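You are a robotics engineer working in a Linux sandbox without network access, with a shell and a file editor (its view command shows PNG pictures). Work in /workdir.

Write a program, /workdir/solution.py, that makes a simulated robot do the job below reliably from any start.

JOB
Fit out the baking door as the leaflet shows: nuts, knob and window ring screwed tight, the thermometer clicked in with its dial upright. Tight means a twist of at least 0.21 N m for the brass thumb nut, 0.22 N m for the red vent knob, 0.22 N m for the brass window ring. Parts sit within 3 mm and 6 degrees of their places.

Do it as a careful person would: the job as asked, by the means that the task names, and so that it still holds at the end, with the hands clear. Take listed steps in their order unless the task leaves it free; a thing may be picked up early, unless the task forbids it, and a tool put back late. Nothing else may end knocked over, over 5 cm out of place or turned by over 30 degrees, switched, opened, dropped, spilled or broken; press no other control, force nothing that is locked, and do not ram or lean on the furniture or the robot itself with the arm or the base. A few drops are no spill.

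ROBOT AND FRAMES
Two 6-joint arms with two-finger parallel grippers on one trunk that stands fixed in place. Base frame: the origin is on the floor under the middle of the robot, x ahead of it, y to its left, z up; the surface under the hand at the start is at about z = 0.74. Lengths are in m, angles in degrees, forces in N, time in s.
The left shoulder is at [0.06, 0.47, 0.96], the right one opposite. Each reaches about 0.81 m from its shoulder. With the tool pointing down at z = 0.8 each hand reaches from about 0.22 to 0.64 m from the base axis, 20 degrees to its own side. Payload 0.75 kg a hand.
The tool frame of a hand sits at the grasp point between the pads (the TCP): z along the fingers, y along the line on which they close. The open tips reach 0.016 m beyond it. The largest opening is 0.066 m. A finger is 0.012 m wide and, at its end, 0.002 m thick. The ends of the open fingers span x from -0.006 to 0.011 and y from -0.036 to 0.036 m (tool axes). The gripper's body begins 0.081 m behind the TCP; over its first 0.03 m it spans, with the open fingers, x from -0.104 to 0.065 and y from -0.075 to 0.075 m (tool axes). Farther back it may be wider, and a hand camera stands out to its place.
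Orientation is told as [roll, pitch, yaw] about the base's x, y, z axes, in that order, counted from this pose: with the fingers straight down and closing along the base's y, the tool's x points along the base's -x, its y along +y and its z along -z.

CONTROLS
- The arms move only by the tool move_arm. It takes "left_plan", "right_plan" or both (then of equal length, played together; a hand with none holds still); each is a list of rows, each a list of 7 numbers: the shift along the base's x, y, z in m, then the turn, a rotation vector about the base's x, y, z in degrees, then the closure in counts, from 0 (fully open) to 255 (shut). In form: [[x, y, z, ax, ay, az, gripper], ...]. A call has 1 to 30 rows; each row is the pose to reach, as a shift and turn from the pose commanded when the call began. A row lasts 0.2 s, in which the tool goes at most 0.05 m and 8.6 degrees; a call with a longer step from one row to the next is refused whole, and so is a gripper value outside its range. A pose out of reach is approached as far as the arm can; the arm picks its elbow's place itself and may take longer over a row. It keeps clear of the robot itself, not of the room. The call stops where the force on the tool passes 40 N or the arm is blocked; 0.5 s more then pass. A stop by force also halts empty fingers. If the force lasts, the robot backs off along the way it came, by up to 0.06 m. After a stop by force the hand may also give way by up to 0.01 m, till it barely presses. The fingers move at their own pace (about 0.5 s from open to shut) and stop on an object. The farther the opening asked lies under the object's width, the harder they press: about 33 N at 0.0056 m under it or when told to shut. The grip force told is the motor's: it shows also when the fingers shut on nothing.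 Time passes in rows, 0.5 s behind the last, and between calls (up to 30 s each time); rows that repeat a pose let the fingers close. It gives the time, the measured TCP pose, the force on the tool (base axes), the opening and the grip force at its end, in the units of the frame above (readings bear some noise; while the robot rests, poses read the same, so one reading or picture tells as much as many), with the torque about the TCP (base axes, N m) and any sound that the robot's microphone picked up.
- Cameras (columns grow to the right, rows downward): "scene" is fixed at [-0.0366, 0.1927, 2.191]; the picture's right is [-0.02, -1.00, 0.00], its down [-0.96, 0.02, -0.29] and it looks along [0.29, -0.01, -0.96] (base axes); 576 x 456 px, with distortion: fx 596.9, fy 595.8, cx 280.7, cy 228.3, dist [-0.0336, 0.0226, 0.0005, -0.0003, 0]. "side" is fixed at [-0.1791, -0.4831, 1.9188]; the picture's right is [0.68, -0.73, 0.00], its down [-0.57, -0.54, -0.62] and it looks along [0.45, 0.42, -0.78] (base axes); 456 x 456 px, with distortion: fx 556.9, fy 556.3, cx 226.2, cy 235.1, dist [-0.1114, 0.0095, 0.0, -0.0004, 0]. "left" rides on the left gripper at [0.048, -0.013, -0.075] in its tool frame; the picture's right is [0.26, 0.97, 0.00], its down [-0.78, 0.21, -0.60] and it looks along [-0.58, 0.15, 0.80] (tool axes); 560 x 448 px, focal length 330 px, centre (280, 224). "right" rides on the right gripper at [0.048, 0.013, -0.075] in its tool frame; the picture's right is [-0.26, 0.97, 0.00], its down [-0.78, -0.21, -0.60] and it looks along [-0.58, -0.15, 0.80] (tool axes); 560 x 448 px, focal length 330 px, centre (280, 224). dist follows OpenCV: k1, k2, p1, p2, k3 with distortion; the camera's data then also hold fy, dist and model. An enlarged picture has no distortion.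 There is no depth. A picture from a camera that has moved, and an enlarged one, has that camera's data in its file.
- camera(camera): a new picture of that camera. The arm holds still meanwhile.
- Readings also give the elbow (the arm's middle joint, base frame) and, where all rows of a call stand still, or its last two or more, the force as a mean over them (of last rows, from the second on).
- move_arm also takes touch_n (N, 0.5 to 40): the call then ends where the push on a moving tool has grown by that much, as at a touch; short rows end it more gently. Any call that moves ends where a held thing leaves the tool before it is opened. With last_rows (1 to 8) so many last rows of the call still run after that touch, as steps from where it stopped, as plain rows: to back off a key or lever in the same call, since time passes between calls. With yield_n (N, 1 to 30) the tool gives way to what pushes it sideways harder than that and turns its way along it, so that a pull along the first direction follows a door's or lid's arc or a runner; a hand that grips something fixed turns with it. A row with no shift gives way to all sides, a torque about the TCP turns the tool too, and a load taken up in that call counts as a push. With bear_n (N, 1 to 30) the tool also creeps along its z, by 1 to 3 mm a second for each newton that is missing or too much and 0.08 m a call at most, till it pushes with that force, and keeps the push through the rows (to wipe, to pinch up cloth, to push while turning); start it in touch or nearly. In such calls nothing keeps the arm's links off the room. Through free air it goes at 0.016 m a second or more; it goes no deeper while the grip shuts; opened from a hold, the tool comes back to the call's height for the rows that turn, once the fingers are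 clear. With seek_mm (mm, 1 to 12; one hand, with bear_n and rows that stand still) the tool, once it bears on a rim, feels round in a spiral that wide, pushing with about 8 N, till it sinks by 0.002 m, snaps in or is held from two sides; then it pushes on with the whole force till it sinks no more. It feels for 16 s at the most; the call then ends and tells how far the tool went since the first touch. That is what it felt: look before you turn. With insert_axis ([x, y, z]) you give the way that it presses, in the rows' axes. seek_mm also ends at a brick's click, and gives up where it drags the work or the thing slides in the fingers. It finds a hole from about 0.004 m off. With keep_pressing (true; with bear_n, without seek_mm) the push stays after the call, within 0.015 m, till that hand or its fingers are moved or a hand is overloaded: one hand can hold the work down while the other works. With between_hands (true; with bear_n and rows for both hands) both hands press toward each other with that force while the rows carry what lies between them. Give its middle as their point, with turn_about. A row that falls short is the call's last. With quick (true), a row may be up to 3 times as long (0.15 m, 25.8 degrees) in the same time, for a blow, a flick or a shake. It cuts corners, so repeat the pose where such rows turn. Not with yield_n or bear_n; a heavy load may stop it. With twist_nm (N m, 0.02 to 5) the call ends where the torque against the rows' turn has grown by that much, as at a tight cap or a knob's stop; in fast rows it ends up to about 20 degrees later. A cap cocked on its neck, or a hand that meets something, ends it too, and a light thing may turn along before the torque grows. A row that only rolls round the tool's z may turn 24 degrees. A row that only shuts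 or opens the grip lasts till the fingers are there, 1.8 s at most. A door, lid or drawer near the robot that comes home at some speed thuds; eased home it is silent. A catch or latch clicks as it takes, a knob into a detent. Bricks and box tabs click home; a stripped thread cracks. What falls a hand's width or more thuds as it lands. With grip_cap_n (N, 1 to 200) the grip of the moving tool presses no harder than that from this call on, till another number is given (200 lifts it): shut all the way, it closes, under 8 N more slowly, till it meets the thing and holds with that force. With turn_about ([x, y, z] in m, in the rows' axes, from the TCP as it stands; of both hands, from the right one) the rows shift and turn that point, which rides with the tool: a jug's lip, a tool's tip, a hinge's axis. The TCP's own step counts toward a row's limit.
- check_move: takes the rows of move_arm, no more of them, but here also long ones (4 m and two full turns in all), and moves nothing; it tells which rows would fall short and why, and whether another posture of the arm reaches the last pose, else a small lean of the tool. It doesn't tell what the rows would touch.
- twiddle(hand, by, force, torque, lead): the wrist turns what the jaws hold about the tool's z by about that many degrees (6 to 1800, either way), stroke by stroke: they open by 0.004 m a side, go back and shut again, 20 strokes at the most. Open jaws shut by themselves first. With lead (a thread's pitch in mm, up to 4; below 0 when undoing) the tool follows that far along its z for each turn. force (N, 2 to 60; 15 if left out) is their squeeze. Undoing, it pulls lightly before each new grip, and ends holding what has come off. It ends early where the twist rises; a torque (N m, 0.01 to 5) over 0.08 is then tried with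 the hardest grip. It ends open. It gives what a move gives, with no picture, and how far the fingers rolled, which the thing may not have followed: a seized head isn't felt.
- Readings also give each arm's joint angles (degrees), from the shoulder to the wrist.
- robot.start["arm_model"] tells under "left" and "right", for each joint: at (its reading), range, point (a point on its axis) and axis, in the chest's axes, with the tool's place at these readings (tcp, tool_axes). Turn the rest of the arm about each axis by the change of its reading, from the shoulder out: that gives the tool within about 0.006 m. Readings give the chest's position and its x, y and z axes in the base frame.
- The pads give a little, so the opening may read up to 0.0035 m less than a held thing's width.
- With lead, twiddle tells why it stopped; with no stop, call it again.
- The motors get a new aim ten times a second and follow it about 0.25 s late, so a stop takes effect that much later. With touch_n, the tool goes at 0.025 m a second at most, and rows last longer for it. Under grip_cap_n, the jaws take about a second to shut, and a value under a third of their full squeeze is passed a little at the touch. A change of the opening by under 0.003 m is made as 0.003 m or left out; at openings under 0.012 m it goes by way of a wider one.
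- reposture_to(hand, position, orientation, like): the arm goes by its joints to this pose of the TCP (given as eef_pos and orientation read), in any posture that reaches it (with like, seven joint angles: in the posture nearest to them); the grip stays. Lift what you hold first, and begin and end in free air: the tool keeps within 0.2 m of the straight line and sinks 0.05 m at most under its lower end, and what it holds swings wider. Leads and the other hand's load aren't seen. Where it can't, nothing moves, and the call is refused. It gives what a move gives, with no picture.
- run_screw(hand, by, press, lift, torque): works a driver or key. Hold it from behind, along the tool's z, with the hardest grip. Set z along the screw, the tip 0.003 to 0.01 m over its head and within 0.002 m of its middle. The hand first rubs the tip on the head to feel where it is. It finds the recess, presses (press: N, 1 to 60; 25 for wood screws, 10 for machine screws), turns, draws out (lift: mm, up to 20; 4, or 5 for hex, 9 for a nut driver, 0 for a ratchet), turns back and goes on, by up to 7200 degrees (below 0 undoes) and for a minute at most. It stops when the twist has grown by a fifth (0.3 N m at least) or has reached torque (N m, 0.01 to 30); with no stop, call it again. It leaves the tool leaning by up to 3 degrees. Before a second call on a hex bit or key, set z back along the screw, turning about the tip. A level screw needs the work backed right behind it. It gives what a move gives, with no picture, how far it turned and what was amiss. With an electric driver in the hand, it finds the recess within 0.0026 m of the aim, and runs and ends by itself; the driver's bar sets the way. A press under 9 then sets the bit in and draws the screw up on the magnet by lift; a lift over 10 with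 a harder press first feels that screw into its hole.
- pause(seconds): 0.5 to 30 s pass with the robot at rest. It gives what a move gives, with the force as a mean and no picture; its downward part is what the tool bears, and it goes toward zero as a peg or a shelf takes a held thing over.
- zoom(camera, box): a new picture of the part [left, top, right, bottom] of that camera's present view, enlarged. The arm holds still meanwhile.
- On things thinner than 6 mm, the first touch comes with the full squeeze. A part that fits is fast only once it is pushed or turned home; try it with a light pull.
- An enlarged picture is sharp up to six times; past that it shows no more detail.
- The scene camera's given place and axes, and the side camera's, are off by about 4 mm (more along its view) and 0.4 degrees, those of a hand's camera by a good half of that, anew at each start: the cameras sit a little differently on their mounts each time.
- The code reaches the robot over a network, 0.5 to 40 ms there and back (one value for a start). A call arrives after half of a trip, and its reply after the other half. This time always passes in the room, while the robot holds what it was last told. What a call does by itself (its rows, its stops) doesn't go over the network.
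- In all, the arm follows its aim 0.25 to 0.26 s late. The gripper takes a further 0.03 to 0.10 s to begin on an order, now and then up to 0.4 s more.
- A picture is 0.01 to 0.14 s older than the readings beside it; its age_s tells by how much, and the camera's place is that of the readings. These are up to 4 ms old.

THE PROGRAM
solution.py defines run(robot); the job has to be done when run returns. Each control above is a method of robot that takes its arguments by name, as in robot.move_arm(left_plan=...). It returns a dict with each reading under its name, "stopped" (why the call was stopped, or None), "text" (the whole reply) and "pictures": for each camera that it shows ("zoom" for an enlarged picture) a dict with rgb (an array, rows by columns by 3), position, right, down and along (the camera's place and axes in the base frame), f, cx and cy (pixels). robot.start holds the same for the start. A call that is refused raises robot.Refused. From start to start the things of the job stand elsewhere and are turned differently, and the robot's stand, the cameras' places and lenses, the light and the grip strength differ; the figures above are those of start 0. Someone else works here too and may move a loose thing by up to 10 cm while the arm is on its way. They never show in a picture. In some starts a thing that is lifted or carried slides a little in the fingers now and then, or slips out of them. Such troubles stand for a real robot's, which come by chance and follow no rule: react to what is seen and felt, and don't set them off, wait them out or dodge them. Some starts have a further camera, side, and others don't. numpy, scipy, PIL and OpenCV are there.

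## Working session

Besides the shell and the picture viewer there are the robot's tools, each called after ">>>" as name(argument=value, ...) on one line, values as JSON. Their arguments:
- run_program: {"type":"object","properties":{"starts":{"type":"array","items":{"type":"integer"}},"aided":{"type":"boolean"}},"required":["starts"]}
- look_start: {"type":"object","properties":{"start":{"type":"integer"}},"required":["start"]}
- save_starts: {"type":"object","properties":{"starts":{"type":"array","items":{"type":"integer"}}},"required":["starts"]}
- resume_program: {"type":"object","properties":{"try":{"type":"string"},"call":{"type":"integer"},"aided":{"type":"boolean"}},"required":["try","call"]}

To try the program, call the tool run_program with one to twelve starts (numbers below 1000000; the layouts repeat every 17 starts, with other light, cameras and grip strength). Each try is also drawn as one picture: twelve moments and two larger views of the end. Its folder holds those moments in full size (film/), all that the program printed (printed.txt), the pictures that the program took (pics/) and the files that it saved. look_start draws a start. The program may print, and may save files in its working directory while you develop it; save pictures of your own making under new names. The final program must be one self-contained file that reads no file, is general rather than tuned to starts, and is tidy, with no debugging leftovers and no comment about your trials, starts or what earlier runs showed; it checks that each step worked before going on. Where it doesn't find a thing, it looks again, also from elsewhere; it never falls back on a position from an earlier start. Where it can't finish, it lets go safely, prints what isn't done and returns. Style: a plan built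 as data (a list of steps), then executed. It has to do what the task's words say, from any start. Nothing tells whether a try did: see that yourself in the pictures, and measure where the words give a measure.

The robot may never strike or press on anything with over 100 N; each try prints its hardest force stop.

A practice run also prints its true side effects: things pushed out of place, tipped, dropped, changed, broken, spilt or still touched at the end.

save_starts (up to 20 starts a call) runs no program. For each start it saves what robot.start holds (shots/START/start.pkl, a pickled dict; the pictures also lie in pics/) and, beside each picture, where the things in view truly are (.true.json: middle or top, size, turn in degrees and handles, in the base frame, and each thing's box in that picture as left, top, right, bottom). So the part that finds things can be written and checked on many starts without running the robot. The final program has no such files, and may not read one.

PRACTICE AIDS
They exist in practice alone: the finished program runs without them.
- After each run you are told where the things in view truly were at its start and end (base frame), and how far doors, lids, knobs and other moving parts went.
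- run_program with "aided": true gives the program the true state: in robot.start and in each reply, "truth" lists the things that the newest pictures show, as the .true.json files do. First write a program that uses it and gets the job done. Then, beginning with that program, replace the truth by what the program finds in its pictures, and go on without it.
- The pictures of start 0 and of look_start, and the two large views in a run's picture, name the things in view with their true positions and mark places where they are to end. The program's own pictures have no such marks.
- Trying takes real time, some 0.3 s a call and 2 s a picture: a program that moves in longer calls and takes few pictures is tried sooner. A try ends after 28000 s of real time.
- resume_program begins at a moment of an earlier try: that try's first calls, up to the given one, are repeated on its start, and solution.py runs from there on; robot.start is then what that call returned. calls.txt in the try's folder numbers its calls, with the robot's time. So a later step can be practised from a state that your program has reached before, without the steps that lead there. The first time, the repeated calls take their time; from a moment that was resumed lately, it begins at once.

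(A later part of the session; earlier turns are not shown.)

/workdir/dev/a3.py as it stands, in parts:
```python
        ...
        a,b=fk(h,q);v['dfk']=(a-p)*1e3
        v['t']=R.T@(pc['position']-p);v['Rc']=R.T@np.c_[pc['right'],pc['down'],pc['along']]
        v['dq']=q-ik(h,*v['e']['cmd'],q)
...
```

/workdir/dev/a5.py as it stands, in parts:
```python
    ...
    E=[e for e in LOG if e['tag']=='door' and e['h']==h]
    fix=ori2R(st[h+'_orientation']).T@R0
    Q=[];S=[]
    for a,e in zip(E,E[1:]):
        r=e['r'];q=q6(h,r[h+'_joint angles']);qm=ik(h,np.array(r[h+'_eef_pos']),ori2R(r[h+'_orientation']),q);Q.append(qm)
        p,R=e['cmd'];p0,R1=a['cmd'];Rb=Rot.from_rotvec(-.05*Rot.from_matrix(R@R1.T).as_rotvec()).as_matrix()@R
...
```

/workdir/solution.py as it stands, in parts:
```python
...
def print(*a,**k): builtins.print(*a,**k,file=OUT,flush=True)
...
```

View /workdir/pics/m.png

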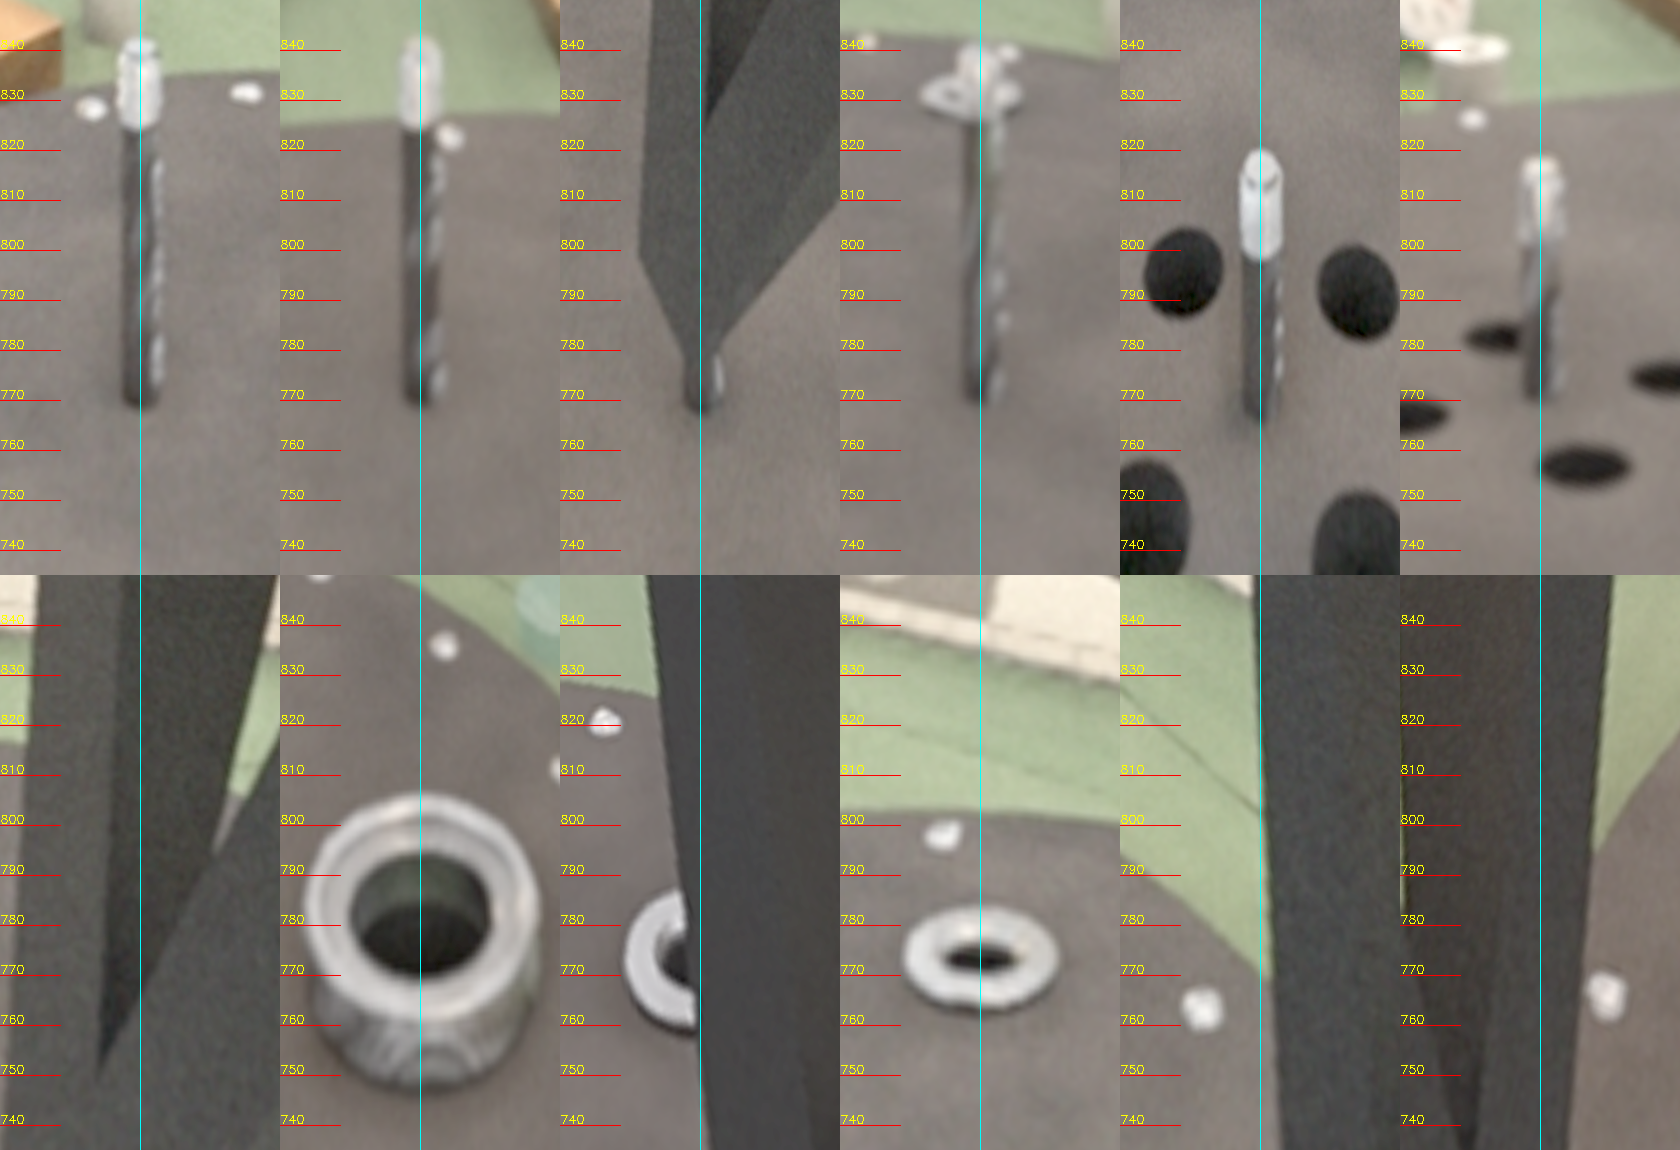

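```bash
mkdir -p /workdir/src; cd /workdir; cat > src/00_head.py <<'E'
"""Fit out the baking door as its leaflet shows.

Places are kept in the base frame as it is pinned to the door: the fixed camera finds the door and
the loose parts, each arm is then calibrated against the door through its hand camera, and every
grasp and every fit is aimed and checked by matching the parts' outlines to that camera's pictures.
Lengths are in metres, angles in degrees.
"""
import cv2
import numpy as np
from scipy.optimize import linear_sum_assignment
from scipy.spatial.transform import Rotation

MM = 0.001
UP = np.array([0.0, 0.0, 1.0])


class Trouble(Exception):
    """A step did not come out as it should; it may be tried again."""


# ---------------------------------------------------------------------------------- geometry

def rot_x(angle):
    c, s = np.cos(np.radians(angle)), np.sin(np.radians(angle))
    return np.array([[1, 0, 0], [0, c, -s], [0, s, c]])


def rot_y(angle):
    c, s = np.cos(np.radians(angle)), np.sin(np.radians(angle))
    return np.array([[c, 0, s], [0, 1, 0], [-s, 0, c]])


def rot_z(angle):
    c, s = np.cos(np.radians(angle)), np.sin(np.radians(angle))
    return np.array([[c, -s, 0], [s, c, 0], [0, 0, 1]])


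def rot_vec(vector):
    return cv2.Rodrigues(np.radians(np.asarray(vector, float)))[0]


def turn_of(matrix):
    return Rotation.from_matrix(matrix).as_rotvec(degrees=True)


def norm(vector):
    return float(np.linalg.norm(vector))


def unit(vector):
    return np.asarray(vector, float) / norm(vector)


def wrap(angle, period=360):
    return (angle + period / 2) % period - period / 2


def heading(vector):
    return float(np.degrees(np.arctan2(vector[1], vector[0])))


def angle_between(a, b):
    return float(np.degrees(np.arccos(np.clip(unit(a) @ unit(b), -1, 1))))


class Pose:
    """A place p and axes R (as columns)."""

    def __init__(self, p=(0, 0, 0), R=None):
        self.p = np.array(p, float)
        self.R = np.eye(3) if R is None else np.array(R, float)

    def __matmul__(self, other):
        return Pose(self.p + self.R @ other.p, self.R @ other.R)

    def inverse(self):
        return Pose(-self.R.T @ self.p, self.R.T)

    def apply(self, points):
        return np.asarray(points, float) @ self.R.T + self.p

    def local(self, points):
        return (np.asarray(points, float) - self.p) @ self.R

    def shifted(self, shift):
        return Pose(self.p + shift, self.R)

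    def raised(self, height):
        return Pose(self.p + height * UP, self.R)

    def nudged(self, x):
        """Shifted by x[:3] (mm) and turned about its own place by x[3:6], in the outer axes."""
        return Pose(self.p + MM * np.asarray(x[:3]), rot_vec(x[3:6]) @ self.R)

    def turned_about(self, point, turn):
        return Pose(point + turn @ (self.p - point), turn @ self.R)

    def offset_from(self, other):
        """The x for which other.nudged(x) is this pose."""
        return np.r_[(self.p - other.p) / MM, turn_of(self.R @ other.R.T)]

    @property
    def yaw(self):
        return heading(self.R[:, 0])

    @property
    def tilt(self):
        return angle_between(self.R[:, 2], UP)


FINGERS_DOWN = np.diag([-1.0, 1.0, -1.0])


def tool_axes(yaw, lean=0):
    """The hand faces yaw; with lean its fingers point forward as well as down."""
    return rot_z(yaw) @ rot_y(-lean) @ FINGERS_DOWN

E
cat > src/20_view.py <<'E'

# ---------------------------------------------------------------------------------- pictures

class View:
    """A picture as a pinhole camera sees it, with that camera's pose."""

    def __init__(self, picture, pose=None):
        rgb = np.ascontiguousarray(picture["rgb"])
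        self.f = float(picture["f"])
        self.centre = np.array([picture["cx"], picture["cy"]], float)
        if picture.get("dist") is not None:
            cx, cy = self.centre
            lens = np.array([[self.f, 0, cx], [0, picture.get("fy", self.f), cy], [0, 0, 1]])
            plain = np.array([[self.f, 0, cx], [0, self.f, cy], [0, 0, 1]])
            rgb = cv2.undistort(rgb, lens, np.array(picture["dist"], float), None, plain)
        self.centre -= 0.5
        self.rgb = rgb
        self.smooth = cv2.GaussianBlur(rgb.astype(np.float32), (0, 0), 0.7)
        self.size = np.array(rgb.shape[1::-1])
        axes = np.column_stack([picture["right"], picture["down"], picture["along"]])
        self.told = Pose(picture["position"], Rotation.from_matrix(axes).as_matrix())
        self.pose = pose or self.told
        self.free = np.ones(rgb.shape[:2], np.uint8)

    def pixels(self, local):
        return self.centre + self.f * local[..., :2] / np.maximum(local[..., 2:], 1e-3)

    def project(self, points):
        return self.pixels(self.pose.local(points))

    def ray(self, pixel):
        return self.pose.R @ unit(np.r_[(np.asarray(pixel) - self.centre) / self.f, 1])

    def on_level(self, pixel, height):
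        ray = self.ray(pixel)
        return self.pose.p + ray * (height - self.pose.p[2]) / ray[2]

    def cover(self, points, margin=0):
        """Mark what lies behind the convex body with these corners as hidden."""
        hull = cv2.convexHull(np.clip(self.project(points), -9000, 9000).astype(np.int32))
        cv2.fillConvexPoly(self.free, hull, 0)
        if margin:
            cv2.polylines(self.free, [hull], True, 0, 2 * int(margin))

    def shows(self, pixels, border=3):
        inside = ((pixels >= border) & (pixels < self.size - 1 - border)).all(-1)
        at = np.clip(np.round(pixels), 0, self.size - 1).astype(int)
        return inside & (self.free[at[..., 1], at[..., 0]] > 0)

    def colours(self, pixels):
        grid = np.asarray(pixels, np.float32).reshape(-1, pixels.shape[-2], 2)
        found = cv2.remap(self.smooth, grid, None, cv2.INTER_LINEAR, borderMode=cv2.BORDER_REPLICATE)
        return found.reshape(*pixels.shape[:-1], 3)

    def edges(self, pixels, normals, reach, signs):
        """How far along each normal the likeliest edge lies, and its contrast.

        A sign of 1 asks for an edge that is brighter against the normal, -1 for the opposite.
        """
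        step = 0.5 if reach <= 8 else 1.0
        lag = int(round(1 / step))
        along = np.arange(-reach - 2, reach + 2.01, step)
        line = pixels[:, None] + along[:, None] * normals[:, None]
        side = 1.5 * np.c_[-normals[:, 1], normals[:, 0]][:, None]
        profile = (self.colours(line - side) + self.colours(line) + self.colours(line + side)) / 3
        change = profile[:, :-2 * lag] - profile[:, 2 * lag:]
        along = along[lag:-lag]
        contrast = np.linalg.norm(change, axis=2)
        contrast[change.sum(2) * signs[:, None] < 0] = 0
        inner = contrast[:, 1:-1]
        peak = (inner >= contrast[:, :-2]) & (inner > contrast[:, 2:]) & self.shows(line[:, lag + 1:-lag - 1], 1)
        merit = peak * np.sqrt(inner) * np.exp(-0.5 * (along[1:-1] / (0.8 * reach)) ** 2)
        best = merit.argmax(1) + 1
        rows = np.arange(len(pixels))
        a, b, c = (contrast[rows, best + k] for k in (-1, 0, 1))
        offset = along[best] + step * np.clip(0.5 * (a - c) / np.minimum(a - 2 * b + c, -1e-6), -0.5, 0.5)
        return offset, np.where(merit.max(1) > 0, b, 0)


class Outline:
    """Points on a thing's visible edges: place, direction, brighter side and weight.

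    Seen in a picture, sign 1 means brighter on the left of the direction.
    """

    def __init__(self, rows=None):
        self.rows = np.zeros((0, 8)) if rows is None else rows

    @classmethod
    def of(cls, points, tangents, sign=0, weight=1.0):
        points = np.atleast_2d(points)
        ones = np.ones(len(points))
        return cls(np.c_[points, np.broadcast_to(tangents, points.shape), sign * ones, weight * ones])

    @classmethod
    def circle(cls, centre, radius, count, sign=0, weight=1.0):
        """A level circle; seen from above, sign 1 means brighter inside."""
        angles = np.arange(count) * 2 * np.pi / count
        c, s = np.cos(angles), np.sin(angles)
        return cls.of(np.asarray(centre) + radius * np.c_[c, s, 0 * c], np.c_[-s, c, 0 * c], sign, weight)

    @classmethod
    def line(cls, a, b, count, sign=0, weight=1.0):
        a, b = np.asarray(a, float), np.asarray(b, float)
        return cls.of(a + (b - a) * ((np.arange(count) + 0.5) / count)[:, None], unit(b - a), sign, weight)

    @classmethod
    def sides(cls, eye, centre, radius, low, high, count, sign=0, weight=1.0):
        """The two silhouette lines of an upright cylinder; sign 1 means a brighter cylinder."""
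        toward = np.asarray(eye[:2]) - centre[:2]
        if norm(toward) < 1.2 * radius:
            return cls()
        spread = np.degrees(np.arccos(radius / norm(toward)))
        left, right = (np.r_[centre[:2], 0] + radius * rot_z(heading(toward) + s * spread)[:, 0] for s in (-1, 1))
        return (cls.line(right + low * UP, right + high * UP, count, sign, weight)
                + cls.line(left + high * UP, left + low * UP, count, sign, weight))

    def __add__(self, other):
        return Outline(np.vstack([self.rows, other.rows]))

    def __len__(self):
        return len(self.rows)

    def only(self, mask):
        return Outline(self.rows[mask])

    @property
    def points(self):
        return self.rows[:, :3]


class Match:
    """An outline fitted to a picture.

    place(x) gives the pose of the outline's frame as the camera sees it; sigma is how far each
    x may plausibly stray from 0.
    """

    def __init__(self, view, outline, place, sigma, reaches, start=None, faint=7.0):
        self.view, self.place = view, place
        sigma = np.asarray(sigma, float)
        self.x = np.zeros(len(sigma)) if start is None else np.array(start, float)
        self.information = np.zeros((len(sigma), len(sigma)))
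        self.count, self.share, self.scatter = 0, 0.0, 9.0
        for reach in reaches:
            rows = outline.rows[view.shows(self.pixels(outline.points, self.x))]
            if len(rows) < 6:
                return
            points = rows[:, :3]
            pixels = self.pixels(points, self.x)
            ahead = self.pixels(points + 1e-4 * rows[:, 3:6], self.x) - pixels
            normals = np.c_[-ahead[:, 1], ahead[:, 0]] / (np.linalg.norm(ahead, axis=1, keepdims=True) + 1e-12)
            offset, contrast = view.edges(pixels, normals, reach, rows[:, 6])
            seen = (pixels * normals).sum(1) + offset
            trust = rows[:, 7] * np.clip(contrast / (3 * faint), 0, 1) * (contrast > faint)
            slopes = np.column_stack([
                ((self.pixels(points, self.x + 0.01 * e) - pixels) * normals).sum(1) / 0.01
                for e in np.eye(len(sigma))])
            for scale in np.maximum(reach * np.array([1.0, 0.5, 0.3, 0.2]), 0.5):
                miss = seen - (self.pixels(points, self.x) * normals).sum(1)
                weight = trust / (1 + (miss / scale) ** 2) ** 2
                self.information = slopes.T @ (weight[:, None] * slopes)
                self.x += np.linalg.solve(self.information + np.diag(sigma ** -2.0),
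                                          slopes.T @ (weight * miss) - self.x / sigma ** 2)
            miss = np.abs(seen - (self.pixels(points, self.x) * normals).sum(1))
            self.good = (trust > 0) & (miss < max(1.2, 0.3 * reach))
            self.rows, self.miss = rows, miss
            self.count = int(self.good.sum())
            self.share = float(rows[self.good, 7].sum() / rows[:, 7].sum())
            self.scatter = float(np.sqrt(np.mean(miss[self.good] ** 2))) if self.count else 9.0

    def pixels(self, points, x):
        return self.view.pixels(self.place(x).apply(points))

E
cat > dev/a7.py <<'E'
import pickle,glob
for f in('00_head','20_view'):exec(open(f'src/{f}.py').read())
np.set_printoptions(precision=4,suppress=True,linewidth=200)
from scipy.optimize import least_squares
LOG=pickle.load(open('runs/005_start1/log.pkl','rb'))
for e in LOG:
    if e['tag']=='fing':print(e['h'],e['r'][e['h']+'_grip_width'],end=';')
E=[e for e in LOG if e['tag']=='fing']
ims=[]
for e in (E[0],E[2],E[3],E[7]):
    im=(255*(e['pic']['rgb']/255.)**.5).astype(np.uint8).copy()
    for x in range(0,560,50):cv2.line(im,(x,0),(x,448),(255,0,0),1) if x%100==0 else None
    for y in range(0,448,100):cv2.line(im,(0,y),(560,y),(255,0,0),1)
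    ims.append(cv2.resize(im,None,fx=1.5,fy=1.5))
cv2.imwrite('pics/m.png',np.vstack([np.hstack(ims[:2]),np.hstack(ims[2:])])[...,::-1])
E
python3 dev/a7.py
```

```text
left 0.0659;left 0.049;left 0.033;left 0.0221;left 0.012;left 0.0;left 0.0659;right 0.0659;right 0.049;right 0.033;right 0.0221;right 0.012;right 0.0;right 0.0659;
```

View /workdir/pics/m.png

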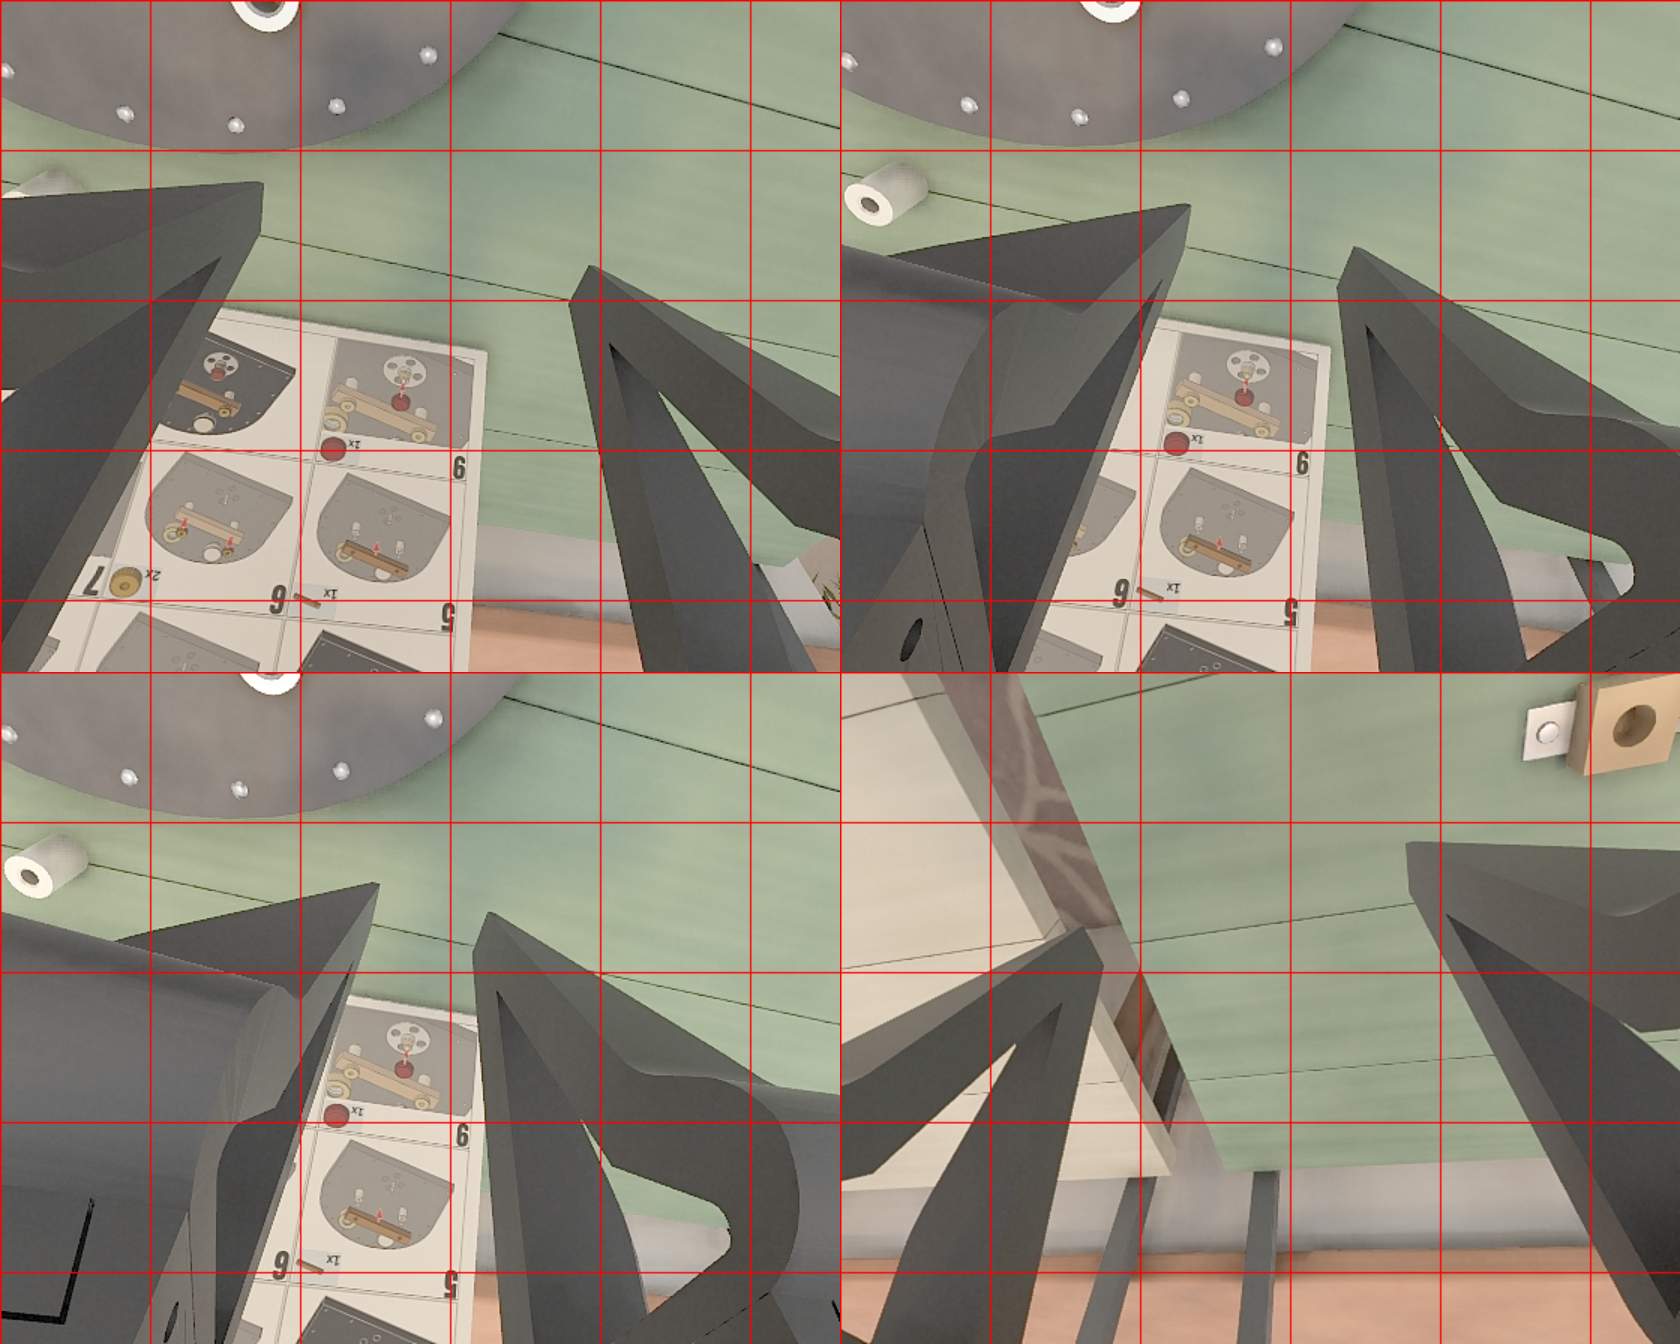

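```bash
cd /workdir; cat > dev/a8.py <<'E'
import pickle,glob
for f in('00_head','20_view'):exec(open(f'src/{f}.py').read())
np.set_printoptions(precision=3,suppress=True,linewidth=200)
from scipy.optimize import least_squares
LOG=pickle.load(open('runs/005_start1/log.pkl','rb'))
def tp(r,h):return Pose(r[h+'_eef_pos'],Rotation.from_euler('xyz',r[h+'_orientation'],degrees=True).as_matrix()@FINGERS_DOWN)
D=[]
M={'left':[],'right':[]}
for s in range(17):
    st=pickle.load(open(f'shots/{s}/start.pkl','rb'))
    for h in M:
        v=View(st['pictures'][h]);M[h].append(tp(st,h).inverse()@v.told);D.append((2*s+(h=='right'),h,v,st[h+'_grip_width']))
for h in M:
    print(h,np.std([m.p for m in M[h]],0)*1e3,[D[i][2].f for i in range(0,34,6)])
    M[h]=Pose(np.mean([m.p for m in M[h]],0),Rotation.from_matrix([m.R for m in M[h]]).mean().as_matrix());print(M[h].p*1e3,M[h].R.T)
for e in LOG:
    if e['tag']=='fing' and e['r'][e['h']+'_grip_width']>.02:D.append((2+(e['h']=='right'),e['h'],View(e['pic']),e['r'][e['h']+'_grip_width']))
def verts(g):
    a=np.array([g[0],g[1],g[2]]);b=np.array([g[3],g[1],g[4]]);c=np.array([g[5],g[6],g[4]])
    return [(a,np.array([g[7],g[8],-30])),(b,a),(np.array([g[9],g[10],-15]),c)]
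def model(g,w):
    P=[];T=[]
    for s in(-1,1):
        for (a,b),n in zip(verts(g),(14,5,14)):
            a=(a*1e-3+[0,w/2,0])*[1,s,1];b=(b*1e-3+[0,w/2,0])*[1,s,1]
            k=np.linspace(.15,.85,n)[:,None];P.append(a+(b-a)*k);T.append(np.tile(unit(b-a),(n,1)))
    return np.vstack(P),np.vstack(T)
# manual init
obs=[(.0659,-1,(263,183),(260,234),(0,198),(25,672)),(.0659,1,(592,265),(569,302),(840,404),(645,672)),(.033,-1,(351,204),(346,247),(77,256),(185,672)),(.033,1,(516,247),(497,288),(812,418),(541,672))]
v=D[0][2]
def f0(x):
    g=x[:11];o=[];cam=M['left'].nudged(np.r_[x[11:14],0,0,0])
    for w,s,fr,bk,ou,inn in obs:
        pr=lambda p:v.pixels(cam.local((p*1e-3+[0,w/2,0])*[1,s,1]))
        (a,a2),(b,_),(c2,c)=verts(g)
        o+=list(pr(b)-np.array(fr)/1.5)+list(pr(a)-np.array(bk)/1.5)
        for p,q,u in((a,a2,inn),(c,c2,ou)):
            d=unit(pr(q)-pr(p));e=np.array(u)/1.5-pr(p);o.append(d[0]*e[1]-d[1]*e[0])
    return np.r_[o,(g-g0)*[.1,3,.5,.1,.5,.1,1,.02,.02,.02,.02],x[11:]*.3]
g0=np.array([-6,0,16,6,16,6,2,-10,0,15,12.])
s=least_squares(f0,np.r_[g0,0,0,0]);print(s.x,np.abs(s.fun[:24]).max());g=s.x[:11]
X=np.zeros((34,3))
for reach in(14,8,4,3):
    meas=[]
    for i,h,v,w in D:
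        P,T=model(g,w);cam=M[h].nudged(np.r_[X[i],0,0,0]);u=v.pixels(cam.local(P));t=v.pixels(cam.local(P+T*1e-4))-u;n=np.c_[-t[:,1],t[:,0]];n/=np.linalg.norm(n,axis=1)[:,None]
        off,c=v.edges(u,n,reach,np.zeros(len(u)));meas.append((n,(u*n).sum(1)+off,(c>10)&v.shows(u)))
    def f(x):
        g=x[:11];X=x[11:].reshape(-1,3);o=[];cache={}
        for (i,h,v,w),(n,m,ok) in zip(D,meas):
            if w not in cache:cache[w]=model(g,w)[0]
            P=cache[w];o.append(((v.pixels((P-M[h].p-X[i]*1e-3)@M[h].R)*n).sum(1)-m)[ok])
        return np.r_[np.concatenate(o),X.ravel()*.1,(g[5]-g[3])*3,X.mean(0)*20]
    s=least_squares(f,np.r_[g,X.ravel()],loss='cauchy',f_scale=reach/5,max_nfev=12);g=s.x[:11];X=s.x[11:].reshape(-1,3)
    print(reach,g,np.median(np.abs(s.fun[:-106])),X.std(0))
print(X[[0,1,4,5,14,15,24,25]])
E
python3 dev/a8.py
```

```text
left [0.306 0.314 0.177] [329.6, 329.6, 329.6, 329.6, 329.6, 329.6]
[ 47.701 -12.619 -74.454] [[ 0.256  0.967  0.   ]
 [-0.776  0.205 -0.597]
 [-0.577  0.153  0.802]]
right [0.173 0.153 0.17 ] [329.6, 329.6, 329.6, 329.6, 329.6, 329.6]
[ 47.656  12.639 -75.601] [[-0.256  0.967  0.   ]
 [-0.776 -0.205 -0.597]
 [-0.577 -0.153  0.802]]
[ -1.346  -0.135  16.407   8.935  15.241   8.127   2.277 -18.147   4.565  14.446  14.682  -1.041  -0.67    0.956] 3.534333341087546
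14 [ -1.719  -0.17   16.663   8.346  16.602   7.846   2.85  -18.744   4.563  14.248  16.295] 0.23005205088179537 [1.957 1.41  2.537]
8 [ -1.667  -0.184  16.686   7.999  16.636   8.      2.428 -18.471   4.461  14.39   16.044] 0.1291309920224819 [2.037 1.351 2.338]
4 [ -1.628  -0.193  16.588   8.012  16.53    8.012   2.511 -18.457   4.481  14.418  15.946] 0.1206061028907186 [2.098 1.347 2.461]
3 [ -1.625  -0.195  16.57    8.021  16.505   8.021   2.508 -18.469   4.488  14.424  15.914] 0.11619647213126427 [2.099 1.346 2.467]
[[ 2.248  0.494 -3.773]
 [-2.725 -2.097  4.676]
 [ 2.511 -1.548 -3.742]
 [ 1.401  1.094 -0.281]
 [-2.546 -0.709 -1.165]
 [-0.264  0.421  1.8  ]
 [ 0.314  1.407 -0.528]
 [ 2.667 -2.319 -2.054]]
```

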